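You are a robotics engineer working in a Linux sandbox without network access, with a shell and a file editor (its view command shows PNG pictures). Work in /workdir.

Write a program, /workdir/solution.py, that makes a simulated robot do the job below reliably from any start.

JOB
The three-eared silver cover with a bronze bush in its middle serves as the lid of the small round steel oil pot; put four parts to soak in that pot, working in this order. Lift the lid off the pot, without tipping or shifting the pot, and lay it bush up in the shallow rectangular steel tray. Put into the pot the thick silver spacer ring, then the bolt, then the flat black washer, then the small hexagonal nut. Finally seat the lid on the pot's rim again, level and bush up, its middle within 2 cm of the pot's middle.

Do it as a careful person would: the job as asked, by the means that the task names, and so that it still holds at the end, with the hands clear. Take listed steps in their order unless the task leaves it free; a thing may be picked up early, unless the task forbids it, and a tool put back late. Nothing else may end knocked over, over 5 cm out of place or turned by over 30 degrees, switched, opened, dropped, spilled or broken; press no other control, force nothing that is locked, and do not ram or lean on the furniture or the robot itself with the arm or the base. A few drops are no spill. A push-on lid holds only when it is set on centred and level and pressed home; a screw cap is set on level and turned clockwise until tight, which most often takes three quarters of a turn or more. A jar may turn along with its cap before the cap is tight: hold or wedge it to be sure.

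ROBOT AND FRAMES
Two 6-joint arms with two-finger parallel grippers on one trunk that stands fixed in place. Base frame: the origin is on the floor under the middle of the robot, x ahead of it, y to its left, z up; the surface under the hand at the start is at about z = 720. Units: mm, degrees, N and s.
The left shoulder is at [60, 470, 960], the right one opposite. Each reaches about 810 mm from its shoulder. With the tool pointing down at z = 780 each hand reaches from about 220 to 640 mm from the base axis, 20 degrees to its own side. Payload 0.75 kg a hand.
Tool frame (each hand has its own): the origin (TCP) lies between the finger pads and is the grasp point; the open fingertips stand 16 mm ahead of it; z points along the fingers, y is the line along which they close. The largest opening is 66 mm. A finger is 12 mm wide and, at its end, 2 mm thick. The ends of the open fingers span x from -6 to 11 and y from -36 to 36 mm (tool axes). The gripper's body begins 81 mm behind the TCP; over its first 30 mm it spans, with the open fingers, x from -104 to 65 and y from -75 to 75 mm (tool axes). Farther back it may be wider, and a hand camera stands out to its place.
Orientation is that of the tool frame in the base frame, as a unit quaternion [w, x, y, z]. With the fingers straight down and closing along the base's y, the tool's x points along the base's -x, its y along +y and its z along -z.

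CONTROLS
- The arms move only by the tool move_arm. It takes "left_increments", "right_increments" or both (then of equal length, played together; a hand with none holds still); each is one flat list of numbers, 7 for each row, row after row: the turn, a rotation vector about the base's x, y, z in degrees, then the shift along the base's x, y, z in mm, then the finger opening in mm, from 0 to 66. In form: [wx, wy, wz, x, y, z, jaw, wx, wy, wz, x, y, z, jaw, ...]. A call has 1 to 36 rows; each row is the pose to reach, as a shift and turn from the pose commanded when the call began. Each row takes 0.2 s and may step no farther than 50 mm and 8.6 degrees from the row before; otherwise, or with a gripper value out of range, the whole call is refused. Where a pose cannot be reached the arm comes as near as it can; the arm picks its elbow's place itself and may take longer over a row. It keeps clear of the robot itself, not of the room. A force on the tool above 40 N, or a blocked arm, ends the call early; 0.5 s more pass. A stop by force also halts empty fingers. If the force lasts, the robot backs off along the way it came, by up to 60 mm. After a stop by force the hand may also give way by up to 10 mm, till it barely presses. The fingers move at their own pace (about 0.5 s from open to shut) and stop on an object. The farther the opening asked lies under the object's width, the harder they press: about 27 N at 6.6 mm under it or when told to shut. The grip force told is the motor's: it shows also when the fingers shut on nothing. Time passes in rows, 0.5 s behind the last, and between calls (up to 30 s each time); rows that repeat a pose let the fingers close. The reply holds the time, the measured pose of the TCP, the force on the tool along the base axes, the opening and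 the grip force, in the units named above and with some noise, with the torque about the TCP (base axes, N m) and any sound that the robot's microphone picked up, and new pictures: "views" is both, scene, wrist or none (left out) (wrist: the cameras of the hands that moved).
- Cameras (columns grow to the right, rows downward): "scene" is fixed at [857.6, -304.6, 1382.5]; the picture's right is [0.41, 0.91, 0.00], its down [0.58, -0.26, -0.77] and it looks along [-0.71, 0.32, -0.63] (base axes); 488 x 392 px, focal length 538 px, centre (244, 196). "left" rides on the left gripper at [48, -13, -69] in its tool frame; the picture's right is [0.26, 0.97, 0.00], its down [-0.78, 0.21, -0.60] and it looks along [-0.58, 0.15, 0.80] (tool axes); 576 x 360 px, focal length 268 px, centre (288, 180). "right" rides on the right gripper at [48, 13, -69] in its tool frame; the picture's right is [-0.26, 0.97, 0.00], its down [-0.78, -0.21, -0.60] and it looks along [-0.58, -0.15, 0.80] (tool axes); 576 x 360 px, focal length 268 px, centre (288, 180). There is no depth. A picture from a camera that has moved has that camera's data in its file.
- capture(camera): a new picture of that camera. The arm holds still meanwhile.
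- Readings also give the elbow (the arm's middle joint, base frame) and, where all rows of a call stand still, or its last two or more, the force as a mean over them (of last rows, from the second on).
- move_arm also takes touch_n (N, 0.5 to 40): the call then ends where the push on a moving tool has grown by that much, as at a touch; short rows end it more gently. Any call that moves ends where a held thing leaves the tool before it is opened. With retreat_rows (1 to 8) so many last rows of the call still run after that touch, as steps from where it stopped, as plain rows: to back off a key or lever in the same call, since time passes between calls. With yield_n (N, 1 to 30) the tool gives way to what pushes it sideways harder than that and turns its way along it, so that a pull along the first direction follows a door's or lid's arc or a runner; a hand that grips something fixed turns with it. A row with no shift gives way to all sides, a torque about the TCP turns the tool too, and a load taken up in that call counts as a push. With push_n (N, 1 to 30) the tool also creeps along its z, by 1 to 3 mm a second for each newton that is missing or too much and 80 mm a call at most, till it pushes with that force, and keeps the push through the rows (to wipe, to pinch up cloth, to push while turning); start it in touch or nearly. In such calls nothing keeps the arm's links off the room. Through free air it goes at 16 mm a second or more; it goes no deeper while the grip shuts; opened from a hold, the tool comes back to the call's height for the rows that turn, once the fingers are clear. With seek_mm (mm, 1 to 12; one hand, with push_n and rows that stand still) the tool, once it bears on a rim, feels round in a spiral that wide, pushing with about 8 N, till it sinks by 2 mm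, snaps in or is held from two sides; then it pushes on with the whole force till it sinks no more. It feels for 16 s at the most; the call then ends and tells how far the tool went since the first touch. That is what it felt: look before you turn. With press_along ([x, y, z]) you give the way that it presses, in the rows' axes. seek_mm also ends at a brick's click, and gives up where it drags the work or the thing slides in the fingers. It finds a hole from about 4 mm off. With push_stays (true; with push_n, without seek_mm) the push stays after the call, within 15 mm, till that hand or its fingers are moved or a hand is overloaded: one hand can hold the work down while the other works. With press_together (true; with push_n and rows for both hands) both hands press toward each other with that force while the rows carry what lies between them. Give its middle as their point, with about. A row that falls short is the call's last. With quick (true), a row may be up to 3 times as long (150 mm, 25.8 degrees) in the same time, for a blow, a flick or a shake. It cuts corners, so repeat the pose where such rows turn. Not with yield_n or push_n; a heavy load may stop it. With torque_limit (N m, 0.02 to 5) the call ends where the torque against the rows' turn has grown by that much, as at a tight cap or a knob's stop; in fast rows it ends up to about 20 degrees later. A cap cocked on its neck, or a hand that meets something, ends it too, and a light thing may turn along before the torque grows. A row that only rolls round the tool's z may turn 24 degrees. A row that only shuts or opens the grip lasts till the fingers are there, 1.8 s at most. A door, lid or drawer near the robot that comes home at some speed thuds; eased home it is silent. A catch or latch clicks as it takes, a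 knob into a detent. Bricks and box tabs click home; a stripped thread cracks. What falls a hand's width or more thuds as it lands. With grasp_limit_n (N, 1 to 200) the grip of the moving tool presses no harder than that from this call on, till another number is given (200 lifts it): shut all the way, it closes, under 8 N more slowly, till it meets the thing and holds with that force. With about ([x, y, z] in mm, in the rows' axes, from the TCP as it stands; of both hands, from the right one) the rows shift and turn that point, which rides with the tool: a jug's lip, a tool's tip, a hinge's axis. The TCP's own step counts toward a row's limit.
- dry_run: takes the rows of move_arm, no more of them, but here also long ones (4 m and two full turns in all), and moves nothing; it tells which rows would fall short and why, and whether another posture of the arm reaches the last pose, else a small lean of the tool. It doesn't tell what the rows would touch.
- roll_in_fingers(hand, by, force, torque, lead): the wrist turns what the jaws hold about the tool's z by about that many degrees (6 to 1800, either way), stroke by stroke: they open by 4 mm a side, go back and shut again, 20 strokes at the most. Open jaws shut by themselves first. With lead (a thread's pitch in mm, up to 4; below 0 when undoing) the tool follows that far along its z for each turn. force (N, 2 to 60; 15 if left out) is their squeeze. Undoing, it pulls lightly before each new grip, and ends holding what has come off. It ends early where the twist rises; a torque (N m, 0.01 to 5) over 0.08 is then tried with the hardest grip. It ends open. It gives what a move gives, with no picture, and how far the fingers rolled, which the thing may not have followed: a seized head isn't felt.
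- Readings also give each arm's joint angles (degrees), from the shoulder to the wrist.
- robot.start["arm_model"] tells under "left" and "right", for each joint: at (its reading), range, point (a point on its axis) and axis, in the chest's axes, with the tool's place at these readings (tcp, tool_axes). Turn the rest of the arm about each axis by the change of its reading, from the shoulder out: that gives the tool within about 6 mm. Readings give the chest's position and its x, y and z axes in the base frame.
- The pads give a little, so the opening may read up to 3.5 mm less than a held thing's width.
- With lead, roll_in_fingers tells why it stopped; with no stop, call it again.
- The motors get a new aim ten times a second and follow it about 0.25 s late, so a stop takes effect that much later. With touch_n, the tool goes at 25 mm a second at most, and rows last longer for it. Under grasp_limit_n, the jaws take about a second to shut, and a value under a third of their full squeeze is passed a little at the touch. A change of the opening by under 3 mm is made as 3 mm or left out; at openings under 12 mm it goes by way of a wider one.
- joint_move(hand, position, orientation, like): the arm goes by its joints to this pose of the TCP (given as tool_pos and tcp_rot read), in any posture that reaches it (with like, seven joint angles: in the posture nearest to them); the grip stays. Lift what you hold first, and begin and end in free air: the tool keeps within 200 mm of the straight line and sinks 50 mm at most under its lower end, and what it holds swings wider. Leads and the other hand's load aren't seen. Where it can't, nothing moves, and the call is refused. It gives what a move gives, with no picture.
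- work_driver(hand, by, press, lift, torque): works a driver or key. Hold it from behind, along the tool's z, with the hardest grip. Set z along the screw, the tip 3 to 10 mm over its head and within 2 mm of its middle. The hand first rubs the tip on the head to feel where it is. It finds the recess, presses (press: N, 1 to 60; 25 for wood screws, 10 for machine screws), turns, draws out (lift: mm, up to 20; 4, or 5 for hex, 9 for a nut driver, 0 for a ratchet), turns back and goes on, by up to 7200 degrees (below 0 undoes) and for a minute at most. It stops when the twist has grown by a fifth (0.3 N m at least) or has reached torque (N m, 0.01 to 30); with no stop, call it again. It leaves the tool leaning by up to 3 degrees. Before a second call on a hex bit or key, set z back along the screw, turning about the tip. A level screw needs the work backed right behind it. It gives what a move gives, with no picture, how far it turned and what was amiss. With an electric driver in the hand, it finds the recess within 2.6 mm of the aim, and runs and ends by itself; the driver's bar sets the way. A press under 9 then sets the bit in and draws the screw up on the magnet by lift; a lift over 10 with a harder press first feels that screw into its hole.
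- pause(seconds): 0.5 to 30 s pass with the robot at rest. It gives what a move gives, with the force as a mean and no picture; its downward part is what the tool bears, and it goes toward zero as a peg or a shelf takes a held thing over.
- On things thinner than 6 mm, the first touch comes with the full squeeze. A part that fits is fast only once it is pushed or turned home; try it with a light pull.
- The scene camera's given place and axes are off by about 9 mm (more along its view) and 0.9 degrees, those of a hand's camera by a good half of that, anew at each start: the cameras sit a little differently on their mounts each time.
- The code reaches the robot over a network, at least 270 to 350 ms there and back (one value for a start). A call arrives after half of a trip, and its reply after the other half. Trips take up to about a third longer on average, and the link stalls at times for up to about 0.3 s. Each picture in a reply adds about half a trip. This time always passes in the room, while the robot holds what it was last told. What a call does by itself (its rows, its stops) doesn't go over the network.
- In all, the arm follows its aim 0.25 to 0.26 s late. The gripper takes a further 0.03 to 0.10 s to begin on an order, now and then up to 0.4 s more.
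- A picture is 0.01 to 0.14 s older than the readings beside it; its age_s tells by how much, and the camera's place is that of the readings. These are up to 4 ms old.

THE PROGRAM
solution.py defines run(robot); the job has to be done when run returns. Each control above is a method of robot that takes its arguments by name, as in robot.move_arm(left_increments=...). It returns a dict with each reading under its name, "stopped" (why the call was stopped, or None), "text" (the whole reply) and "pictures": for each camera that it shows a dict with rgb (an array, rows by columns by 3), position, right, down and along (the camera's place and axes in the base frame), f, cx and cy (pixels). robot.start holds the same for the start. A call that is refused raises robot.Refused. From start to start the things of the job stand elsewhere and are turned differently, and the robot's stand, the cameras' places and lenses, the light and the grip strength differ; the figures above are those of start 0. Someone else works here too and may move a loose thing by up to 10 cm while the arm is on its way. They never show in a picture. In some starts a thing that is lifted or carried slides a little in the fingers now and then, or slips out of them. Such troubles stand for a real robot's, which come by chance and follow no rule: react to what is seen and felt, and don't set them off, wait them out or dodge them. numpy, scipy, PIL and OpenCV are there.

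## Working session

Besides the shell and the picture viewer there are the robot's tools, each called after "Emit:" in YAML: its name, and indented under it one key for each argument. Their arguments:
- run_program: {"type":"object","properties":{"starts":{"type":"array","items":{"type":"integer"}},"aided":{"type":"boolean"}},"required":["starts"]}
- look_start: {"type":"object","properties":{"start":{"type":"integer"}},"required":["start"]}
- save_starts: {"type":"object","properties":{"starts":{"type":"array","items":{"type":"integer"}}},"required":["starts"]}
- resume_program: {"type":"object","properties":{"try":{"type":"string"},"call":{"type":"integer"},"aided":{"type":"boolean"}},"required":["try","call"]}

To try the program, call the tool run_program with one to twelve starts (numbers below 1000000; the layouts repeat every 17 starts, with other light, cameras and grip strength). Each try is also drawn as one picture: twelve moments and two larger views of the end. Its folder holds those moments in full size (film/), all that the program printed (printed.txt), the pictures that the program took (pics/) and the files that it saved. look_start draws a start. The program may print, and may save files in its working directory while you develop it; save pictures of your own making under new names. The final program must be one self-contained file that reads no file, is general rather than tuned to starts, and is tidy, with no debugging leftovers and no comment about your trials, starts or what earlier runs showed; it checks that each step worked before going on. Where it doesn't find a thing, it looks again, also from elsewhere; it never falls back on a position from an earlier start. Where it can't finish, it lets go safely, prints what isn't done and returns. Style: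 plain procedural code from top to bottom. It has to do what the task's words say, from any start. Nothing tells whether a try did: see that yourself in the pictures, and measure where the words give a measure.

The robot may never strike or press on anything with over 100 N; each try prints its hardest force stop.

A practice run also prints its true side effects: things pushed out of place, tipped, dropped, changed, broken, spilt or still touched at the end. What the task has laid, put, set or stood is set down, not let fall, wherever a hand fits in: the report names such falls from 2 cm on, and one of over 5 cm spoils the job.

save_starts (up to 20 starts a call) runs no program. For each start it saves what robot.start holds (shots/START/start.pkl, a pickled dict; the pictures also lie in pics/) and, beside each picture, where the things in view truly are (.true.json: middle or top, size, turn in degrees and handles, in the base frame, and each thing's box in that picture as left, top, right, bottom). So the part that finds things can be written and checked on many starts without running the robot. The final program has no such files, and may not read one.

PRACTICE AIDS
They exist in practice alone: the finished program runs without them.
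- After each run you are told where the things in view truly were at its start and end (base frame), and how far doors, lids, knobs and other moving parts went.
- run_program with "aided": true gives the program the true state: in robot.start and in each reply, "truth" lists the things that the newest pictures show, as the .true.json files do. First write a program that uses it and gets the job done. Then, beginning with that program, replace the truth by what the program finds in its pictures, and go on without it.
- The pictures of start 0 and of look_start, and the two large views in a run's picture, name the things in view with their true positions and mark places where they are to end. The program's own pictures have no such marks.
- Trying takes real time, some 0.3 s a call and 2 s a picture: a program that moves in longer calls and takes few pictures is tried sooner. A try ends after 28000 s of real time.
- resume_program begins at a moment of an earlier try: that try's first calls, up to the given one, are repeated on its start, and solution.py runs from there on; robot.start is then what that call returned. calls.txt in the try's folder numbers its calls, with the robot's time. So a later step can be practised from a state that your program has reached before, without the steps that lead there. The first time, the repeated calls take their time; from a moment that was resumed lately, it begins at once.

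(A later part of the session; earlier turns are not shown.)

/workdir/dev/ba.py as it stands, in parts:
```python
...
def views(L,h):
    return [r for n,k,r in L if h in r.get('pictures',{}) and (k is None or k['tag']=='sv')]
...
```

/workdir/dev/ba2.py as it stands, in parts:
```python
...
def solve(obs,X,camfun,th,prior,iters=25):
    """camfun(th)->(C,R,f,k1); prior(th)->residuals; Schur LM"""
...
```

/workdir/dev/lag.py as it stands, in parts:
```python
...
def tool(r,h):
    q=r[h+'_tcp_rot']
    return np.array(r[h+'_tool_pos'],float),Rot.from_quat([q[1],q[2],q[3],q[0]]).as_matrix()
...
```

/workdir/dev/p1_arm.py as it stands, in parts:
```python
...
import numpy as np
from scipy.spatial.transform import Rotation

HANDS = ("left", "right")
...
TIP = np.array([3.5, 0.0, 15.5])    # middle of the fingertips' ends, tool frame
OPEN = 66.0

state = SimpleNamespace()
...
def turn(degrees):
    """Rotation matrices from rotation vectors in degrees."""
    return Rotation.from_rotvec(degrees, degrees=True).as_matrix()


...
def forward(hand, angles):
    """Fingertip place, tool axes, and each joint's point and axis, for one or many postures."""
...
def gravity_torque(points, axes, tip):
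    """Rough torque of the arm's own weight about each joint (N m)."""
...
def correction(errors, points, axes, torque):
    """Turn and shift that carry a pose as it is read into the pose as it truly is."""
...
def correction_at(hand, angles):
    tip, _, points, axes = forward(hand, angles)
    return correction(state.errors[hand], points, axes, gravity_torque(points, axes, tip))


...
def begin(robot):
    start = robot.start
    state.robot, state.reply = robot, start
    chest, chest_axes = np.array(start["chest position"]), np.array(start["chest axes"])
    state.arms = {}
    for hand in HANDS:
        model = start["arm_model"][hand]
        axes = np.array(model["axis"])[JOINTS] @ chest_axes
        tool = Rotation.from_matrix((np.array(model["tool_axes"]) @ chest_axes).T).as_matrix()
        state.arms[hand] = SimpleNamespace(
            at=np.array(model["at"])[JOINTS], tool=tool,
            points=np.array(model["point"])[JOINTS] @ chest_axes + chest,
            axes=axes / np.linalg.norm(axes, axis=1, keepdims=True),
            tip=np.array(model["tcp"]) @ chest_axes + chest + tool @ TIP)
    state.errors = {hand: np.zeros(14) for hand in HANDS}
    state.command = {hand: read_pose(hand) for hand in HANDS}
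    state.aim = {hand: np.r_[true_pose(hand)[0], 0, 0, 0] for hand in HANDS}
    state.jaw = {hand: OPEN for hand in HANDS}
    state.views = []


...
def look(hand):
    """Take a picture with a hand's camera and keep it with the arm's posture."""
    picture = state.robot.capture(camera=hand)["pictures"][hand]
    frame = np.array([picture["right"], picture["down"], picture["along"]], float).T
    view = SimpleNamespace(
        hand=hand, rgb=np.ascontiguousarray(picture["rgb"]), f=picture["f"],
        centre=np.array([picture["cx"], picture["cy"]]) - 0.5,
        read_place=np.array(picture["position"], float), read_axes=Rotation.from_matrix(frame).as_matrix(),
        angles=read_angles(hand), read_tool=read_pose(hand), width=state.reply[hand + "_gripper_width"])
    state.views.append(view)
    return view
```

Emit:
run_program:
  starts: [1,2,3,4,5,6,7,8]
  aided: true

```text
start 1: the program ran to its end; ended at 128 s after 66 calls; force stops 0; side effects: none; picture: runs/005_start1/film.png
truly, at the start (base frame, mm): bearing end cover middle [402.0, 0.0, 780.0], turned -90.0 degrees; steel drip tray top [328.0, 231.0, 723.0], turned -79.0 degrees; steel spacer middle [365.0, -167.0, 728.0], turned -29.0 degrees; assembly oil pot middle [402.0, 0.0, 745.0], turned -90.0 degrees; bolt middle [472.0, -226.0, 729.0], turned 64.0 degrees; black steel washer middle [251.0, -107.0, 721.0], turned 11.0 degrees; nut middle [270.0, -3.0, 724.0], turned 90.0 degrees; bronze bush middle [402.0, 0.0, 791.0], slid to 0.0 (shut 0.0, open 11.0); steel drip tray middle [328.0, 231.0, 732.0], turned -79.0 degrees; red air valve middle [596.0, 120.0, 794.0], turned to 90.0 degrees (shut 0.0, open 90.0); black clamp lever middle [580.0, -21.0, 794.0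], turned to 0.0 degrees (shut 0.0, open 90.0); taper roller bearing middle [512.0, 320.0, 735.0], turned 0.0 degrees; taper roller bearing middle [512.0, 400.0, 735.0], turned -30.0 degrees
truly, at the end (base frame, mm): bearing end cover middle [402.0, 0.0, 780.0], turned -90.0 degrees; steel drip tray top [328.0, 231.0, 723.0], turned -79.0 degrees; steel spacer middle [365.0, -167.0, 728.0], turned -29.0 degrees; assembly oil pot middle [402.0, 0.0, 745.0], turned -90.0 degrees; bolt middle [472.0, -226.0, 729.0], turned 64.0 degrees; black steel washer middle [251.0, -107.0, 721.0], turned 11.0 degrees; nut middle [270.0, -3.0, 724.0], turned 90.0 degrees; steel drip tray middle [328.0, 231.0, 732.0], turned -79.0 degrees; gauge power key middle [628.0, -380.0, 855.0], slid to -0.0 (shut 0.0, open 2.0); gauge lifting lever middle [645.0, -424.0, 858.0], turned to -0.0 degrees (shut 0.0, open 60.0); gauge plunger middle [640.0, -380.0, 801.0], slid to -0.0 (shut 0.0, open 37.0); bronze bush middle [402.0, 0.0, 791.0], slid to 0.0 (shut 0.0, open 11.0); red air valve middle [596.0, 120.0, 794.0], turned to 90.0 degrees (shut 0.0, open 90.0); black clamp lever middle [580.0, -21.0, 794.0], turned to 0.0 degrees (shut 0.0, open 90.0)
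truly, parts that move: bronze bush slides from 0 (shut) to 11 (open) mm: 0 at the start, 0 to 0 on the way, 0 at the end; red air valve turns from 0 (shut) to 90 (open) degrees: 90 at the start, 90 to 90 on the way, 90 at the end; black clamp lever turns from 0 (shut) to 90 (open) degrees: 0 at the start, 0 to 0 on the way, 0 at the end; gauge power key slides from 0 (shut) to 2 (open) mm: -0 at the start, -0 to -0 on the way, -0 at the end; gauge lifting lever turns from 0 (shut) to 60 (open) degrees: -0 at the start, -0 to -0 on the way, -0 at the end; bolts drawer slides from 0 (shut) to 360 (open) mm: 0 at the start, 0 to 0 on the way, 0 at the end; gauge plunger slides from 0 (shut) to 37 (open) mm: -0 at the start, -0 to -0 on the way, -0 at the end; plugs drawer slides from 0 (shut) to 360 (open) mm: 0 at the start, 0 to 0 on the way, 0 at the end

start 2: the program ran to its end; ended at 128 s after 66 calls; force stops 0; side effects: none; picture: runs/005_start2/film.png
truly, at the start (base frame, mm): bearing end cover middle [347.0, 0.0, 780.0], turned -90.0 degrees; steel drip tray top [287.0, 180.0, 723.0], turned -90.0 degrees; steel spacer middle [464.0, -62.0, 728.0], turned 50.0 degrees; assembly oil pot middle [347.0, 0.0, 745.0], turned -90.0 degrees; bolt middle [394.0, -272.0, 729.0], turned -15.0 degrees; black steel washer middle [261.0, 1.0, 721.0], turned -18.0 degrees; nut middle [303.0, -68.0, 724.0], turned -39.0 degrees; bronze bush middle [347.0, 0.0, 791.0], slid to 0.0 (shut 0.0, open 11.0); steel drip tray middle [287.0, 180.0, 732.0], turned -90.0 degrees; red air valve middle [546.0, 120.0, 794.0], turned to 90.0 degrees (shut 0.0, open 90.0); black clamp lever middle [530.0, -21.0, 794.0], turned to 0.0 degrees (shut 0.0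, open 90.0); taper roller bearing middle [457.0, 320.0, 735.0], turned 0.0 degrees; gauge power key middle [578.0, -380.0, 855.0], slid to -0.0 (shut 0.0, open 2.0); bearing outer ring middle [552.0, 318.0, 732.0], turned -90.0 degrees; taper roller bearing middle [457.0, 400.0, 735.0], turned -30.0 degrees; gauge plunger middle [590.0, -380.0, 801.0], slid to -0.0 (shut 0.0, open 37.0)
truly, at the end (base frame, mm): bearing end cover middle [347.0, 0.0, 780.0], turned -90.0 degrees; steel drip tray top [287.0, 180.0, 723.0], turned -90.0 degrees; steel spacer middle [464.0, -62.0, 728.0], turned 50.0 degrees; assembly oil pot middle [347.0, 0.0, 745.0], turned -90.0 degrees; bolt middle [394.0, -272.0, 729.0], turned -15.0 degrees; black steel washer middle [261.0, 1.0, 721.0], turned -18.0 degrees; nut middle [303.0, -68.0, 724.0], turned -39.0 degrees; taper roller bearing middle [457.0, 320.0, 735.0], turned 0.0 degrees; gauge power key middle [578.0, -380.0, 855.0], slid to -0.0 (shut 0.0, open 2.0); steel drip tray middle [287.0, 180.0, 732.0], turned -90.0 degrees; gauge lifting lever middle [595.0, -424.0, 858.0], turned to -0.0 degrees (shut 0.0, open 60.0); gauge plunger middle [590.0, -380.0, 801.0], slid to -0.0 (shut 0.0, open 37.0); blue parts tray middle [507.0, 440.0, 729.0], turned -90.0 degrees; bearing outer ring middle [552.0, 318.0, 732.0], turned -90.0 degrees; red air valve middle [546.0, 120.0, 794.0], turned to 90.0 degrees (shut 0.0, open 90.0); bronze bush middle [347.0, 0.0, 791.0], slid to 0.0 (shut 0.0, open 11.0)
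truly, parts that move: bronze bush slides from 0 (shut) to 11 (open) mm: 0 at the start, 0 to 0 on the way, 0 at the end; red air valve turns from 0 (shut) to 90 (open) degrees: 90 at the start, 90 to 90 on the way, 90 at the end; black clamp lever turns from 0 (shut) to 90 (open) degrees: 0 at the start, 0 to 0 on the way, 0 at the end; gauge power key slides from 0 (shut) to 2 (open) mm: -0 at the start, -0 to -0 on the way, -0 at the end; gauge plunger slides from 0 (shut) to 37 (open) mm: -0 at the start, -0 to -0 on the way, -0 at the end; gauge lifting lever turns from 0 (shut) to 60 (open) degrees: -0 at the start, -0 to -0 on the way, -0 at the end; bolts drawer slides from 0 (shut) to 360 (open) mm: 0 at the start, 0 to 0 on the way, 0 at the end

start 3: the program ran to its end; ended at 132 s after 66 calls; force stops 0; side effects: none; picture: runs/005_start3/film.png
truly, at the start (base frame, mm): bearing end cover middle [400.0, -36.0, 780.0], turned -90.0 degrees; steel drip tray top [318.0, 213.0, 723.0], turned -111.0 degrees; steel spacer middle [402.0, -171.0, 728.0], turned 169.0 degrees; assembly oil pot middle [400.0, -36.0, 745.0], turned -90.0 degrees; bolt middle [398.0, -274.0, 729.0], turned -95.0 degrees; black steel washer middle [322.0, -136.0, 721.0], turned -79.0 degrees; nut middle [282.0, 3.0, 724.0], turned 22.0 degrees; bronze bush middle [400.0, -36.0, 791.0], slid to 0.0 (shut 0.0, open 11.0); gauge power key middle [578.0, -380.0, 855.0], slid to -0.0 (shut 0.0, open 2.0); gauge lifting lever middle [595.0, -424.0, 858.0], turned to -0.0 degrees (shut 0.0, open 60.0); black clamp lever middle [530.0, -21.0, 794.0], turned to 0.0 degrees (shut 0.0, open 90.0); red air valve middle [546.0, 120.0, 794.0], turned to 90.0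 degrees (shut 0.0, open 90.0); gauge plunger middle [590.0, -380.0, 801.0], slid to -0.0 (shut 0.0, open 37.0); steel drip tray middle [318.0, 213.0, 732.0], turned -111.0 degrees; taper roller bearing middle [510.0, 284.0, 735.0], turned 0.0 degrees; taper roller bearing middle [510.0, 364.0, 735.0], turned -30.0 degrees
truly, at the end (base frame, mm): bearing end cover middle [400.0, -36.0, 780.0], turned -90.0 degrees; steel drip tray top [318.0, 213.0, 723.0], turned -111.0 degrees; steel spacer middle [402.0, -171.0, 728.0], turned 169.0 degrees; assembly oil pot middle [400.0, -36.0, 745.0], turned -90.0 degrees; bolt middle [398.0, -274.0, 729.0], turned -95.0 degrees; black steel washer middle [322.0, -136.0, 721.0], turned -79.0 degrees; nut middle [282.0, 3.0, 724.0], turned 22.0 degrees; gauge power key middle [578.0, -380.0, 855.0], slid to -0.0 (shut 0.0, open 2.0); steel drip tray middle [318.0, 213.0, 732.0], turned -111.0 degrees; gauge lifting lever middle [595.0, -424.0, 858.0], turned to -0.0 degrees (shut 0.0, open 60.0); taper roller bearing middle [510.0, 364.0, 735.0], turned -30.0 degrees; taper roller bearing middle [510.0, 284.0, 735.0], turned 0.0 degrees; gauge plunger middle [590.0, -380.0, 801.0], slid to -0.0 (shut 0.0, open 37.0); taper roller bearing middle [510.0, 444.0, 735.0], turned -60.0 degrees; red air valve middle [546.0, 120.0, 794.0], turned to 90.0 degrees (shut 0.0, open 90.0); bronze bush middle [400.0, -36.0, 791.0], slid to 0.0 (shut 0.0, open 11.0)
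truly, parts that move: bronze bush slides from 0 (shut) to 11 (open) mm: 0 at the start, 0 to 0 on the way, 0 at the end; gauge power key slides from 0 (shut) to 2 (open) mm: -0 at the start, -0 to -0 on the way, -0 at the end; gauge lifting lever turns from 0 (shut) to 60 (open) degrees: -0 at the start, -0 to -0 on the way, -0 at the end; black clamp lever turns from 0 (shut) to 90 (open) degrees: 0 at the start, 0 to 0 on the way, 0 at the end; red air valve turns from 0 (shut) to 90 (open) degrees: 90 at the start, 90 to 90 on the way, 90 at the end; gauge plunger slides from 0 (shut) to 37 (open) mm: -0 at the start, -0 to -0 on the way, -0 at the end; bolts drawer slides from 0 (shut) to 360 (open) mm: 0 at the start, 0 to 0 on the way, 0 at the end; plugs drawer slides from 0 (shut) to 360 (open) mm: 0 at the start, 0 to 0 on the way, 0 at the end

start 4: the program ran to its end; ended at 125 s after 67 calls; force stops 0; side effects: none; picture: runs/005_start4/film.png
truly, at the start (base frame, mm): bearing end cover middle [400.0, -86.0, 780.0], turned -90.0 degrees; steel drip tray top [288.0, 150.0, 723.0], turned -55.0 degrees; steel spacer middle [369.0, -196.0, 728.0], turned 71.0 degrees; assembly oil pot middle [400.0, -86.0, 745.0], turned -90.0 degrees; bolt middle [249.0, -168.0, 729.0], turned -143.0 degrees; black steel washer middle [326.0, -128.0, 721.0], turned 158.0 degrees; nut middle [313.0, -186.0, 724.0], turned -35.0 degrees; gauge power key middle [578.0, -430.0, 855.0], slid to -0.0 (shut 0.0, open 2.0); gauge lifting lever middle [595.0, -474.0, 858.0], turned to -0.0 degrees (shut 0.0, open 60.0); bronze bush middle [400.0, -86.0, 791.0], slid to 0.0 (shut 0.0, open 11.0); gauge plunger middle [590.0, -430.0, 801.0],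 slid to -0.0 (shut 0.0, open 37.0); steel drip tray middle [288.0, 150.0, 732.0], turned -55.0 degrees; red air valve middle [546.0, 70.0, 794.0], turned to 90.0 degrees (shut 0.0, open 90.0); black clamp lever middle [530.0, -71.0, 794.0], turned to 0.0 degrees (shut 0.0, open 90.0); taper roller bearing middle [510.0, 234.0, 735.0], turned 0.0 degrees
truly, at the end (base frame, mm): bearing end cover middle [400.0, -86.0, 780.0], turned -90.0 degrees; steel drip tray top [288.0, 150.0, 723.0], turned -55.0 degrees; steel spacer middle [369.0, -196.0, 728.0], turned 71.0 degrees; assembly oil pot middle [400.0, -86.0, 745.0], turned -90.0 degrees; bolt middle [249.0, -168.0, 729.0], turned -143.0 degrees; black steel washer middle [326.0, -128.0, 721.0], turned 158.0 degrees; nut middle [313.0, -186.0, 724.0], turned -35.0 degrees; gauge power key middle [578.0, -430.0, 855.0], slid to -0.0 (shut 0.0, open 2.0); bronze bush middle [400.0, -86.0, 791.0], slid to 0.0 (shut 0.0, open 11.0); steel drip tray middle [288.0, 150.0, 732.0], turned -55.0 degrees; taper roller bearing middle [510.0, 234.0, 735.0], turned 0.0 degrees; gauge lifting lever middle [595.0, -474.0, 858.0], turned to -0.0 degrees (shut 0.0, open 60.0); gauge plunger middle [590.0, -430.0, 801.0], slid to -0.0 (shut 0.0, open 37.0); blue parts tray middle [560.0, 354.0, 729.0], turned -90.0 degrees; black clamp lever middle [530.0, -71.0, 794.0], turned to 0.0 degrees (shut 0.0, open 90.0); red air valve middle [546.0, 70.0, 794.0], turned to 90.0 degrees (shut 0.0, open 90.0)
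truly, parts that move: gauge power key slides from 0 (shut) to 2 (open) mm: -0 at the start, -0 to -0 on the way, -0 at the end; gauge lifting lever turns from 0 (shut) to 60 (open) degrees: -0 at the start, -0 to -0 on the way, -0 at the end; bronze bush slides from 0 (shut) to 11 (open) mm: 0 at the start, 0 to 0 on the way, 0 at the end; gauge plunger slides from 0 (shut) to 37 (open) mm: -0 at the start, -0 to -0 on the way, -0 at the end; red air valve turns from 0 (shut) to 90 (open) degrees: 90 at the start, 90 to 90 on the way, 90 at the end; black clamp lever turns from 0 (shut) to 90 (open) degrees: 0 at the start, 0 to 0 on the way, 0 at the end; bolts drawer slides from 0 (shut) to 360 (open) mm: 0 at the start, 0 to 0 on the way, 0 at the end; plugs drawer slides from 0 (shut) to 360 (open) mm: 0 at the start, 0 to 0 on the way, 0 at the end

start 5: the program ran to its end; ended at 125 s after 66 calls; force stops 0; side effects: none; picture: runs/005_start5/film.png
truly, at the start (base frame, mm): bearing end cover middle [400.0, -50.0, 780.0], turned -90.0 degrees; steel drip tray top [413.0, 115.0, 723.0], turned 90.0 degrees; steel spacer middle [337.0, -269.0, 728.0], turned -81.0 degrees; assembly oil pot middle [400.0, -50.0, 745.0], turned -90.0 degrees; bolt middle [269.0, -332.0, 729.0], turned 179.0 degrees; black steel washer middle [256.0, -268.0, 721.0], turned -46.0 degrees; nut middle [309.0, -67.0, 724.0], turned -131.0 degrees; bronze bush middle [400.0, -50.0, 791.0], slid to 0.0 (shut 0.0, open 11.0); steel drip tray middle [413.0, 115.0, 732.0], turned 90.0 degrees; gauge power key middle [628.0, -430.0, 855.0], slid to -0.0 (shut 0.0, open 2.0); red air valve middle [596.0, 70.0, 794.0], turned to 90.0 degrees (shut 0.0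, open 90.0); black clamp lever middle [580.0, -71.0, 794.0], turned to 0.0 degrees (shut 0.0, open 90.0); gauge lifting lever middle [645.0, -474.0, 858.0], turned to -0.0 degrees (shut 0.0, open 60.0); gauge plunger middle [640.0, -430.0, 801.0], slid to -0.0 (shut 0.0, open 37.0); taper roller bearing middle [510.0, 270.0, 735.0], turned 0.0 degrees; bearing outer ring middle [605.0, 268.0, 732.0], turned -90.0 degrees
truly, at the end (base frame, mm): bearing end cover middle [400.0, -50.0, 780.0], turned -90.0 degrees; steel drip tray top [413.0, 115.0, 723.0], turned 90.0 degrees; steel spacer middle [337.0, -269.0, 728.0], turned -81.0 degrees; assembly oil pot middle [400.0, -50.0, 745.0], turned -90.0 degrees; bolt middle [269.0, -332.0, 729.0], turned 179.0 degrees; black steel washer middle [256.0, -268.0, 721.0], turned -46.0 degrees; nut middle [309.0, -67.0, 724.0], turned -131.0 degrees; taper roller bearing middle [510.0, 270.0, 735.0], turned 0.0 degrees; gauge power key middle [628.0, -430.0, 855.0], slid to -0.0 (shut 0.0, open 2.0); bronze bush middle [400.0, -50.0, 791.0], slid to 0.0 (shut 0.0, open 11.0); steel drip tray middle [413.0, 115.0, 732.0], turned 90.0 degrees; blue parts tray middle [560.0, 390.0, 729.0], turned -90.0 degrees; gauge lifting lever middle [645.0, -474.0, 858.0], turned to -0.0 degrees (shut 0.0, open 60.0); gauge plunger middle [640.0, -430.0, 801.0], slid to -0.0 (shut 0.0, open 37.0); black clamp lever middle [580.0, -71.0, 794.0], turned to 0.0 degrees (shut 0.0, open 90.0); red air valve middle [596.0, 70.0, 794.0], turned to 90.0 degrees (shut 0.0, open 90.0)
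truly, parts that move: bronze bush slides from 0 (shut) to 11 (open) mm: 0 at the start, 0 to 0 on the way, 0 at the end; gauge power key slides from 0 (shut) to 2 (open) mm: -0 at the start, -0 to -0 on the way, -0 at the end; red air valve turns from 0 (shut) to 90 (open) degrees: 90 at the start, 90 to 90 on the way, 90 at the end; black clamp lever turns from 0 (shut) to 90 (open) degrees: 0 at the start, 0 to 0 on the way, 0 at the end; gauge lifting lever turns from 0 (shut) to 60 (open) degrees: -0 at the start, -0 to -0 on the way, -0 at the end; gauge plunger slides from 0 (shut) to 37 (open) mm: -0 at the start, -0 to -0 on the way, -0 at the end; bolts drawer slides from 0 (shut) to 360 (open) mm: 0 at the start, 0 to 0 on the way, 0 at the end; plugs drawer slides from 0 (shut) to 360 (open) mm: 0 at the start, 0 to 0 on the way, 0 at the end

start 6: the program ran to its end; ended at 129 s after 66 calls; force stops 0; side effects: none; picture: runs/005_start6/film.png
truly, at the start (base frame, mm): bearing end cover middle [400.0, -25.0, 780.0], turned -90.0 degrees; steel drip tray top [312.0, 297.0, 723.0], turned -155.0 degrees; steel spacer middle [338.0, -146.0, 728.0], turned -140.0 degrees; assembly oil pot middle [400.0, -25.0, 745.0], turned -90.0 degrees; bolt middle [381.0, -338.0, 729.0], turned 72.0 degrees; black steel washer middle [268.0, -85.0, 721.0], turned 139.0 degrees; nut middle [356.0, 40.0, 724.0], turned 79.0 degrees; red air valve middle [546.0, 120.0, 794.0], turned to 90.0 degrees (shut 0.0, open 90.0); bronze bush middle [400.0, -25.0, 791.0], slid to 0.0 (shut 0.0, open 11.0); black clamp lever middle [530.0, -21.0, 794.0], turned to 0.0 degrees (shut 0.0, open 90.0); steel drip tray middle [312.0, 297.0, 732.0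], turned -155.0 degrees; taper roller bearing middle [510.0, 295.0, 735.0], turned 0.0 degrees; gauge power key middle [578.0, -380.0, 855.0], slid to -0.0 (shut 0.0, open 2.0); taper roller bearing middle [510.0, 375.0, 735.0], turned -30.0 degrees; bearing outer ring middle [605.0, 293.0, 732.0], turned -90.0 degrees; gauge lifting lever middle [595.0, -424.0, 858.0], turned to -0.0 degrees (shut 0.0, open 60.0)
truly, at the end (base frame, mm): bearing end cover middle [400.0, -25.0, 780.0], turned -90.0 degrees; steel drip tray top [312.0, 297.0, 723.0], turned -155.0 degrees; steel spacer middle [338.0, -146.0, 728.0], turned -140.0 degrees; assembly oil pot middle [400.0, -25.0, 745.0], turned -90.0 degrees; bolt middle [381.0, -338.0, 729.0], turned 72.0 degrees; black steel washer middle [268.0, -85.0, 721.0], turned 139.0 degrees; nut middle [356.0, 40.0, 724.0], turned 79.0 degrees; steel drip tray middle [312.0, 297.0, 732.0], turned -155.0 degrees; gauge power key middle [578.0, -380.0, 855.0], slid to -0.0 (shut 0.0, open 2.0); gauge lifting lever middle [595.0, -424.0, 858.0], turned to -0.0 degrees (shut 0.0, open 60.0); taper roller bearing middle [510.0, 295.0, 735.0], turned 0.0 degrees; taper roller bearing middle [510.0, 375.0, 735.0], turned -30.0 degrees; gauge plunger middle [590.0, -380.0, 801.0], slid to -0.0 (shut 0.0, open 37.0); red air valve middle [546.0, 120.0, 794.0], turned to 90.0 degrees (shut 0.0, open 90.0); blue parts tray middle [560.0, 415.0, 729.0], turned -90.0 degrees; bronze bush middle [400.0, -25.0, 791.0], slid to 0.0 (shut 0.0, open 11.0)
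truly, parts that move: red air valve turns from 0 (shut) to 90 (open) degrees: 90 at the start, 90 to 90 on the way, 90 at the end; bronze bush slides from 0 (shut) to 11 (open) mm: 0 at the start, 0 to 0 on the way, 0 at the end; black clamp lever turns from 0 (shut) to 90 (open) degrees: 0 at the start, 0 to 0 on the way, 0 at the end; gauge power key slides from 0 (shut) to 2 (open) mm: -0 at the start, -0 to -0 on the way, -0 at the end; gauge lifting lever turns from 0 (shut) to 60 (open) degrees: -0 at the start, -0 to -0 on the way, -0 at the end; gauge plunger slides from 0 (shut) to 37 (open) mm: -0 at the start, -0 to -0 on the way, -0 at the end; plugs drawer slides from 0 (shut) to 360 (open) mm: 0 at the start, 0 to 0 on the way, 0 at the end

start 7: the program ran to its end; ended at 126 s after 66 calls; force stops 0; side effects: none; picture: runs/005_start7/film.png
truly, at the start (base frame, mm): bearing end cover middle [328.0, 0.0, 780.0], turned -90.0 degrees; steel drip tray top [261.0, 190.0, 723.0], turned 3.0 degrees; steel spacer middle [402.0, -217.0, 728.0], turned -142.0 degrees; assembly oil pot middle [328.0, 0.0, 745.0], turned -90.0 degrees; bolt middle [233.0, -226.0, 729.0], turned -119.0 degrees; black steel washer middle [290.0, -188.0, 721.0], turned -60.0 degrees; nut middle [266.0, -97.0, 724.0], turned 9.0 degrees; gauge power key middle [578.0, -380.0, 855.0], slid to -0.0 (shut 0.0, open 2.0); gauge lifting lever middle [595.0, -424.0, 858.0], turned to -0.0 degrees (shut 0.0, open 60.0); gauge plunger middle [590.0, -380.0, 801.0], slid to -0.0 (shut 0.0, open 37.0); bronze bush middle [328.0, 0.0, 791.0], slid to 0.0 (shut 0.0, open 11.0); black clamp lever middle [530.0, -21.0, 794.0], turned to 0.0 degrees (shut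 0.0, open 90.0); steel drip tray middle [261.0, 190.0, 732.0], turned 3.0 degrees; red air valve middle [546.0, 120.0, 794.0], turned to 90.0 degrees (shut 0.0, open 90.0)
truly, at the end (base frame, mm): bearing end cover middle [328.0, 0.0, 780.0], turned -90.0 degrees; steel drip tray top [261.0, 190.0, 723.0], turned 3.0 degrees; steel spacer middle [402.0, -217.0, 728.0], turned -142.0 degrees; assembly oil pot middle [328.0, 0.0, 745.0], turned -90.0 degrees; nut middle [266.0, -97.0, 724.0], turned 9.0 degrees; gauge power key middle [578.0, -380.0, 855.0], slid to -0.0 (shut 0.0, open 2.0); steel drip tray middle [261.0, 190.0, 732.0], turned 3.0 degrees; gauge lifting lever middle [595.0, -424.0, 858.0], turned to -0.0 degrees (shut 0.0, open 60.0); gauge plunger middle [590.0, -380.0, 801.0], slid to -0.0 (shut 0.0, open 37.0); blue parts tray middle [488.0, 440.0, 729.0], turned -90.0 degrees; red air valve middle [546.0, 120.0, 794.0], turned to 90.0 degrees (shut 0.0, open 90.0); bronze bush middle [328.0, 0.0, 791.0], slid to 0.0 (shut 0.0, open 11.0); black clamp lever middle [530.0, -21.0, 794.0], turned to 0.0 degrees (shut 0.0, open 90.0)
truly, parts that move: gauge power key slides from 0 (shut) to 2 (open) mm: -0 at the start, -0 to -0 on the way, -0 at the end; gauge lifting lever turns from 0 (shut) to 60 (open) degrees: -0 at the start, -0 to -0 on the way, -0 at the end; gauge plunger slides from 0 (shut) to 37 (open) mm: -0 at the start, -0 to -0 on the way, -0 at the end; bronze bush slides from 0 (shut) to 11 (open) mm: 0 at the start, 0 to 0 on the way, 0 at the end; black clamp lever turns from 0 (shut) to 90 (open) degrees: 0 at the start, 0 to 0 on the way, 0 at the end; red air valve turns from 0 (shut) to 90 (open) degrees: 90 at the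 start, 90 to 90 on the way, 90 at the end; bolts drawer slides from 0 (shut) to 360 (open) mm: 0 at the start, 0 to 0 on the way, 0 at the end

start 8: the program ran to its end; ended at 127 s after 66 calls; force stops 0; side effects: none; picture: runs/005_start8/film.png
truly, at the start (base frame, mm): bearing end cover middle [334.0, 50.0, 780.0], turned -90.0 degrees; steel drip tray top [274.0, 230.0, 723.0], turned -90.0 degrees; steel spacer middle [315.0, -75.0, 728.0], turned -29.0 degrees; assembly oil pot middle [334.0, 50.0, 745.0], turned -90.0 degrees; bolt middle [365.0, -169.0, 729.0], turned 144.0 degrees; nut middle [256.0, 112.0, 724.0], turned -119.0 degrees; red air valve middle [546.0, 170.0, 794.0], turned to 90.0 degrees (shut 0.0, open 90.0); bronze bush middle [334.0, 50.0, 791.0], slid to 0.0 (shut 0.0, open 11.0); steel drip tray middle [274.0, 230.0, 732.0], turned -90.0 degrees; taper roller bearing middle [444.0, 370.0, 735.0], turned 0.0 degrees; black clamp lever middle [530.0, 29.0, 794.0], turned to 0.0 degrees (shut 0.0, open 90.0); bearing outer ring middle [539.0, 368.0, 732.0], turned -90.0 degrees; taper roller bearing middle [444.0, 450.0, 735.0], turned -30.0 degrees; gauge power key middle [578.0, -330.0, 855.0], slid to -0.0 (shut 0.0, open 2.0); bearing outer ring middle [539.0, 448.0, 732.0], turned -90.0 degrees; blue parts tray middle [494.0, 490.0, 729.0], turned -90.0 degrees
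truly, at the end (base frame, mm): bearing end cover middle [334.0, 50.0, 780.0], turned -90.0 degrees; steel drip tray top [274.0, 230.0, 723.0], turned -90.0 degrees; steel spacer middle [315.0, -75.0, 728.0], turned -29.0 degrees; assembly oil pot middle [334.0, 50.0, 745.0], turned -90.0 degrees; bolt middle [365.0, -169.0, 729.0], turned 144.0 degrees; nut middle [256.0, 112.0, 724.0], turned -119.0 degrees; taper roller bearing middle [444.0, 370.0, 735.0], turned 0.0 degrees; steel drip tray middle [274.0, 230.0, 732.0], turned -90.0 degrees; gauge power key middle [578.0, -330.0, 855.0], slid to -0.0 (shut 0.0, open 2.0); taper roller bearing middle [444.0, 450.0, 735.0], turned -30.0 degrees; gauge lifting lever middle [595.0, -374.0, 858.0], turned to -0.0 degrees (shut 0.0, open 60.0); red air valve middle [546.0, 170.0, 794.0], turned to 90.0 degrees (shut 0.0, open 90.0); gauge plunger middle [590.0, -330.0, 801.0], slid to -0.0 (shut 0.0, open 37.0); bearing outer ring middle [539.0, 368.0, 732.0], turned -90.0 degrees; bronze bush middle [334.0, 50.0, 791.0], slid to 0.0 (shut 0.0, open 11.0); taper roller bearing middle [444.0, 530.0, 735.0], turned -60.0 degrees
truly, parts that move: red air valve turns from 0 (shut) to 90 (open) degrees: 90 at the start, 90 to 90 on the way, 90 at the end; bronze bush slides from 0 (shut) to 11 (open) mm: 0 at the start, 0 to 0 on the way, 0 at the end; black clamp lever turns from 0 (shut) to 90 (open) degrees: 0 at the start, 0 to 0 on the way, 0 at the end; gauge power key slides from 0 (shut) to 2 (open) mm: -0 at the start, -0 to -0 on the way, -0 at the end; gauge lifting lever turns from 0 (shut) to 60 (open) degrees: -0 at the start, -0 to -0 on the way, -0 at the end; gauge plunger slides from 0 (shut) to 37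 (open) mm: -0 at the start, -0 to -0 on the way, -0 at the end; bolts drawer slides from 0 (shut) to 360 (open) mm: 0 at the start, 0 to 0 on the way, 0 at the end
```

```bash
cd /workdir
cat runs/005_start*/printed.txt | cut -c1-200 | head; cat > dev/p2_cal.py <<'E'


# ------------------------------------------------------------------- cameras

# a finger's corners when the jaws are shut, tool frame
FINGER = np.array([[8, 0, 15.5], [-1, 0, 15.5], [8, 1.5, 15.5], [-1, 1.5, 15.5], [19.5, 25, -30], [-21, 25, -30],
                   [29, 29, -46], [30, 29, -55], [-30, 29, -55], [30, 3, -55], [-30, 3, -55], [29, 3, -46]])


def place_camera(view):
    """Give a view its camera's calibrated place and axes."""
    errors = state.errors[view.hand]
    rot, shift = correction_at(view.hand, view.angles)
    view.place = rot @ (view.read_place + view.read_axes @ errors[8:11]) + shift
    view.axes = rot @ view.read_axes @ turn(errors[11:14])
    tcp, axes = view.read_tool
    view.tcp, view.tool = rot @ tcp + shift, rot @ axes
    view.open = np.ones(view.rgb.shape[:2], np.uint8)
    for side in (-1, 1):
        corners = (FINGER + [0, view.width / 2, 0]) * [1, side, 1]
        hide(view, view.tcp + corners @ view.tool.T, 16 if state.calibrated else 36)


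def hide(view, corners, margin):
    """Mark the part of a picture that a convex body with these corners covers."""
    outline = cv2.convexHull(pixels(view, corners).clip(-9000, 9000).astype(np.int32))
    cv2.fillConvexPoly(view.open, outline, 0)
    cv2.polylines(view.open, [outline], True, 0, margin)


def pixels(view, points):
    local = (points - view.place) @ view.axes
    return local[..., :2] / np.maximum(local[..., 2:], 2.0) * view.f + view.centre


def from_above(view, image, xs, ys, z):
    """An image of a view resampled on a level plane (rows along x), and where that is really seen."""
    grid = np.stack(np.meshgrid(xs, ys, [z], indexing="ij"), -1)[:, :, 0]
    where = pixels(view, grid).astype(np.float32)
    seen = cv2.remap(view.open, where, None, cv2.INTER_NEAREST)
    return cv2.remap(image, where, None, cv2.INTER_CUBIC, borderMode=cv2.BORDER_REPLICATE), seen


def landmarks(view):
    """Distinct spots of a picture: rays in the camera's axes, rough places, and descriptors."""
    xs, ys, z = np.arange(190.0, 760), np.arange(-520.0, 520), BENCH + 20
    grey = cv2.cvtColor(view.rgb, cv2.COLOR_RGB2GRAY)
    grey = cv2.convertScaleAbs(grey, alpha=130 / np.median(grey[view.open > 0]))
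    top, seen = from_above(view, grey, xs, ys, z)
    sift = cv2.SIFT_create(900, contrastThreshold=0.015, enable_precise_upscale=True)
    spots, descriptors = sift.detectAndCompute(top, cv2.erode(seen, np.ones((11, 11), np.uint8)))
    if not spots:
        return np.zeros((0, 3)), np.zeros((0, 3)), np.zeros((0, 128), np.float32)
    small = np.array([spot.size < 24 for spot in spots])
    places = np.array([[xs[0] + spot.pt[1], ys[0] + spot.pt[0], z] for spot in spots])
    rays = (places - view.place) @ view.axes
    rays /= np.linalg.norm(rays, axis=1, keepdims=True)
    descriptors /= np.linalg.norm(descriptors, axis=1, keepdims=True)
    return rays[small], places[small], descriptors[small]


def pair_landmarks(views):
    """The same spot in two pictures: the views' numbers and the two rays, for each such pair."""
    marks = [landmarks(view) for view in views]
    pairs = []
    for i, (rays, places, descriptors) in enumerate(marks):
        for j, (other_rays, other_places, other_descriptors) in enumerate(marks[:i]):
            if min(len(rays), len(other_rays)) < 2:
                continue
            unlike = np.sqrt(np.maximum(2 - 2 * descriptors @ other_descriptors.T, 0))
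            unlike[cdist(places, other_places) > 90] = 2
            best, (first, second) = unlike.argmin(1), np.partition(unlike, 1, axis=1)[:, :2].T
            good = (first < 0.7 * np.minimum(second, 0.75)) & (unlike.argmin(0)[best] == np.arange(len(best)))
            pairs += [(i, j, *rays[k], *other_rays[best[k]]) for k in np.flatnonzero(good)]
    return np.array(pairs).reshape(-1, 8)


def calibrate(views):
    """Fit joint offsets, sag and camera mounts so that rays to the same spot meet."""
    pairs = pair_landmarks(views)
    first, second = pairs[:, :2].T.astype(int)
    groups = []
    for hand in HANDS:
        own = [i for i, view in enumerate(views) if view.hand == hand]
        tip, _, points, axes = forward(hand, [views[i].angles for i in own])
        groups.append((own, points, axes, gravity_torque(points, axes, tip),
                       np.array([views[i].read_place for i in own]), np.array([views[i].read_axes for i in own])))
    spread = np.tile([2.5, 1.0, 1.5, 4, 2, 2.5, 0.05, 0.1, 4, 4, 4, 0.5, 0.5, 0.5], 2)

    def misses(errors):
        places, frames = np.zeros((len(views), 3)), np.zeros((len(views), 3, 3))
        for own_errors, (own, points, axes, torque, read_places, read_axes) in zip(errors.reshape(2, -1), groups):
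            rot, shift = correction(own_errors, points, axes, torque)
            places[own] = np.einsum("nij,nj->ni", rot, read_places + read_axes @ own_errors[8:11]) + shift
            frames[own] = rot @ read_axes @ turn(own_errors[11:14])
        ray = np.einsum("nij,nj->ni", frames[first], pairs[:, 2:5])
        other = np.einsum("nij,nj->ni", frames[second], pairs[:, 5:8])
        base = places[second] - places[first]
        normal, other_normal = np.cross(base, ray), np.cross(base, other)
        return views[0].f * (normal * other).sum(1) / np.sqrt((normal ** 2 + other_normal ** 2).sum(1))

    errors = np.concatenate([state.errors[hand] for hand in HANDS])
    for scale in np.geomspace(2 if state.calibrated else 20, 0.4, 16):
        miss = misses(errors)
        weight = 1 / np.sqrt(scale ** 2 + miss ** 2) / 2
        jac = np.stack([(misses(errors + 1e-4 * step) - miss) / 1e-4 for step in np.eye(len(errors))], 1)
        errors = errors - np.linalg.lstsq(np.vstack([jac * weight[:, None], np.diag(1 / spread)]),
                                          np.r_[miss * weight, errors / spread], rcond=None)[0]
    state.errors = dict(zip(HANDS, errors.reshape(2, -1)))
    state.calibrated = True
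    for view in state.views:
        place_camera(view)
    return misses(errors)
E
sed -i 's/^from scipy.spatial.transform import Rotation/from scipy.spatial.distance import cdist\nfrom scipy.spatial.transform import Rotation/; s/^OPEN = 66.0/OPEN = 66.0\nBENCH = 720.0/; s/^    state.views = \[\]/    state.views, state.calibrated = [], False/; s/^    state.views.append(view)/    place_camera(view)\n    state.views.append(view)/' dev/p1_arm.py
cat > dev/lib.py <<'E'
import glob,pickle,sys,time,os
import numpy as np
np.set_printoptions(precision=2,suppress=True,linewidth=170)
exec(''.join(open(f).read() for f in sorted(glob.glob('/workdir/dev/p[0-9]_*.py'))))
def load(path,cal=False):
    D=pickle.load(open(path,'rb'))
    begin(SimpleNamespace(start=D['start'])); state.views=D['views']
    if cal:
        state.errors=D['errors'] if 'errors' in D else pickle.load(open(path+'.cal','rb')); state.calibrated=True
    for v in state.views: place_camera(v)
    return D
def logs(pat='runs/00[4-6]_start*/log.pkl'):
    return sorted(glob.glob('/workdir/'+pat),key=lambda s:int(s.split('start')[1].split('/')[0]))
def ringpos(v,P,rad,kind):
    s=.25; a=np.arange(-32,32,s)
    t,seen=from_above(v,v.rgb,P[0]+a,P[1]+a,P[2]); t=t.astype(np.float32)
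    if seen[60:-60,60:-60].min()==0: return None
    f=-t.mean(2) if kind=='dark' else (t[...,0]+t[...,1])/2-t[...,2]
    b=np.arange(-18,18.01,s); rr=np.hypot(*np.meshgrid(b,b))
    T=((rr>rad[0])&(rr<rad[1])).astype(np.float32)
    m=cv2.matchTemplate(f,T,cv2.TM_CCOEFF_NORMED); i,j=np.unravel_index(m.argmax(),m.shape)
    return P+[a[i]+18,a[j]+18,0] if m.max()>.6 else None
def tri(views,P,rad,kind):
    A=np.zeros((3,3));b=np.zeros(3);c=0
    for v in views:
        W=ringpos(v,P,rad,kind)
        if W is None: continue
        d=W-v.place;d/=np.linalg.norm(d)
        if d[2]>-.75: continue
        M=np.eye(3)-np.outer(d,d);A+=M;b+=M@v.place;c+=1
    return np.linalg.solve(A,b)-P if c>2 else None
E
cat > dev/t_cal.py <<'E'
exec(open('/workdir/dev/lib.py').read())
for f in logs():
    D=load(f); t=time.time()
    V=[v for v in state.views if v.tag=='survey']
    m=calibrate(V); e1=dict(state.errors); m=calibrate(V)
    pickle.dump(state.errors,open(f+'.cal','wb'))
    print(f[14:-8],len(m),np.percentile(abs(m),[50,80]),'t %.0f'%(time.time()-t))
    for h in HANDS: print('  ',h[0],state.errors[h])
    T=D['truth']
    print('   washer',tri(V,np.r_[T['black steel washer']['centre'][:2],722.5],(9.3,12.5),'dark'),'bush',tri(V,np.r_[T['bronze bush']['centre'][:2],801.],(10,14),'gold'))
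E
python3 dev/t_cal.py
```

```text
004_start0 2181 [ 1.76 15.16] t 7
   l [-0.67 -0.03 -0.17  3.77 -0.65 -0.27  0.01  0.02  4.18  1.25  6.93 -0.28 -0.04 -0.09]
   r [-2.14 -1.14  1.12  4.74  0.53 -2.06  0.05  0.02 -4.1   0.26  2.38  0.16 -0.23 -0.19]
   washer [-4.33 -0.81 -3.79] bush [-2.17 -2.98 -3.26]
005_start1 2439 [ 0.91 12.27] t 7
   l [-0.36 -0.17  0.3   0.47  2.11  0.54 -0.01 -0.02 -4.26  0.78  8.5  -0.04 -0.4  -0.25]
   r [-0.01 -0.25 -0.16  0.64  1.23 -0.53  0.01  0.   -0.33  2.87  9.86 -0.23  0.02  0.  ]
   washer None bush [-5.26  0.31 -1.39]
005_start2 2243 [ 0.83 10.34] t 7
   l [ 1.25  0.86 -0.23 -3.88 -1.41  0.96 -0.02  0.02  5.25 -1.4   3.83  0.44  0.13 -0.04]
   r [-1.13  0.08  0.08  3.31 -1.28  3.19  0.01  0.02 -0.85  0.48 -4.42 -0.01 -0.03  0.15]
   washer [ 3.11  2.74 -3.57] bush [ 3.44  2.53 -5.12]
005_start3 2597 [ 1.07 11.64] t 8
   l [ 0.17 -0.31  0.48  0.18 -1.85  0.08 -0.01 -0.01 -0.21  3.62  7.04 -0.46  0.3   0.22]
   r [  0.82   0.11  -0.24  -2.66  -1.05  -1.32  -0.02   0.02   1.15  -4.91 -15.87  -0.01   0.25   0.1 ]
   washer [ 4.16 -2.31 -1.7 ] bush [ 3.87 -2.28 -2.37]
005_start4 2306 [ 1.37 13.41] t 7
   l [ 0.04  0.06 -0.39  0.74 -1.32 -1.3  -0.   -0.02 -0.4   1.47 -2.04  0.02  0.32  0.31]
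   r [-0.04 -0.55  0.35 -0.54 -1.14  0.42  0.02  0.    0.3   3.62 -1.88 -0.07 -0.23 -0.17]
   washer [ 4.26 -1.87 -1.  ] bush [ 4.35 -2.39 -1.47]
005_start5 1998 [ 0.88 10.55] t 7
   l [-0.89 -0.51 -0.38  2.71  1.48  4.75  0.02 -0.02  1.9  -2.    5.07  0.64  0.14 -0.17]
   r [ 0.13 -0.58 -0.11 -0.49  0.92  1.25  0.01  0.01 -0.63  0.51 -3.58  0.27  0.31  0.31]
   washer [-1.24 -0.73  0.22] bush [-1.57 -0.99  0.27]
005_start6 2578 [ 1.05 12.03] t 8
   l [ 0.46 -0.3  -0.16 -1.51 -0.51  0.91  0.01 -0.04  0.97  1.8   8.63 -0.01 -0.16 -0.17]
   r [-0.33 -0.31 -0.54  1.02  0.74  2.84 -0.   -0.03 -4.5  -0.06 -1.55  0.21 -0.17  0.08]
   washer [3.53 0.52 1.44] bush [2.91 0.69 1.83]
005_start7 1587 [ 0.86 11.95] t 8
   l [-0.89 -0.04 -0.14  2.66 -0.59 -1.09 -0.01  0.02 -3.64  1.84 -6.26 -0.28 -0.72 -0.42]
   r [ 0.43  0.04 -0.25 -1.48 -0.26  1.52  0.01 -0.01  1.2  -0.35  0.62 -0.35  0.05  0.1 ]
   washer [ 2.83 -1.62 -0.12] bush [ 2.85 -2.02 -1.46]
005_start8 2172 [ 1.   11.57] t 9
   l [ 0.94  0.19 -0.14 -1.6  -2.11 -0.95 -0.01 -0.05  2.91  3.44  7.98  0.17  0.28  0.21]
   r [ -1.59  -0.61   0.04   3.24   0.26   4.11   0.01   0.06   3.35   0.78 -13.33   0.41  -0.07   0.1 ]
   washer [ 4.97  0.21 -1.18] bush [ 4.43 -0.66 -1.88]
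```

```bash
cd /workdir; cat > dev/t2.py <<'E'
exec(open('/workdir/dev/lib.py').read())
tiles=[]
for f in logs():
    D=load(f,True)
    V=[v for v in state.views if v.tag=='survey']
    P=pair_landmarks(V); i,j=P[:,:2].T.astype(int)
    C=np.array([v.place for v in V]);F=np.array([v.axes for v in V])
    a=np.einsum('nij,nj->ni',F[i],P[:,2:5]);b=np.einsum('nij,nj->ni',F[j],P[:,5:8]);B=C[j]-C[i]
    n=np.cross(B,a);n2=np.cross(B,b);m=268*(n*b).sum(1)/np.sqrt((n**2+n2**2).sum(1))
    k=(i>=10).astype(int)+(j>=10)
    print(f[14:-8],[(int((k==q).sum()),round(float((abs(m[k==q])<1).mean()),2),round(float(np.median(abs(m[(k==q)&(abs(m)<2)]))),2)) for q in range(3)])
    if 'start3' in f:
        for q in (2,5,6,12,15,17):
            im=V[q].rgb.copy(); im[V[q].open==0,2]=120
            for s,rays in ((i==q,P[:,2:5]),(j==q,P[:,5:8])):
                for r,e in zip(rays[s],m[s]): cv2.circle(im,tuple((r[:2]/r[2]*268.4+V[q].centre).round().astype(int)),2 if abs(e)<1 else 4,(0,255,0) if abs(e)<1 else (255,0,0),1)
            tiles.append(im)
cv2.imwrite('m.png',np.vstack([np.hstack(tiles[:3]),np.hstack(tiles[3:])])[:,:,::-1])
E
python3 dev/t2.py
```

```text
004_start0 [(582, 0.53, 0.21), (714, 0.38, 0.28), (904, 0.52, 0.24)]
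005_start1 [(685, 0.57, 0.22), (1008, 0.47, 0.16), (751, 0.53, 0.21)]
005_start2 [(508, 0.55, 0.27), (850, 0.44, 0.22), (838, 0.56, 0.23)]
005_start3 [(764, 0.55, 0.19), (1060, 0.44, 0.19), (759, 0.45, 0.19)]
005_start4 [(891, 0.57, 0.21), (780, 0.41, 0.16), (657, 0.41, 0.24)]
005_start5 [(648, 0.58, 0.27), (675, 0.47, 0.24), (612, 0.51, 0.23)]
005_start6 [(716, 0.51, 0.17), (1000, 0.42, 0.15), (845, 0.56, 0.18)]
005_start7 [(464, 0.66, 0.24), (419, 0.37, 0.26), (617, 0.54, 0.18)]
005_start8 [(590, 0.54, 0.2), (982, 0.45, 0.27), (751, 0.5, 0.24)]
```

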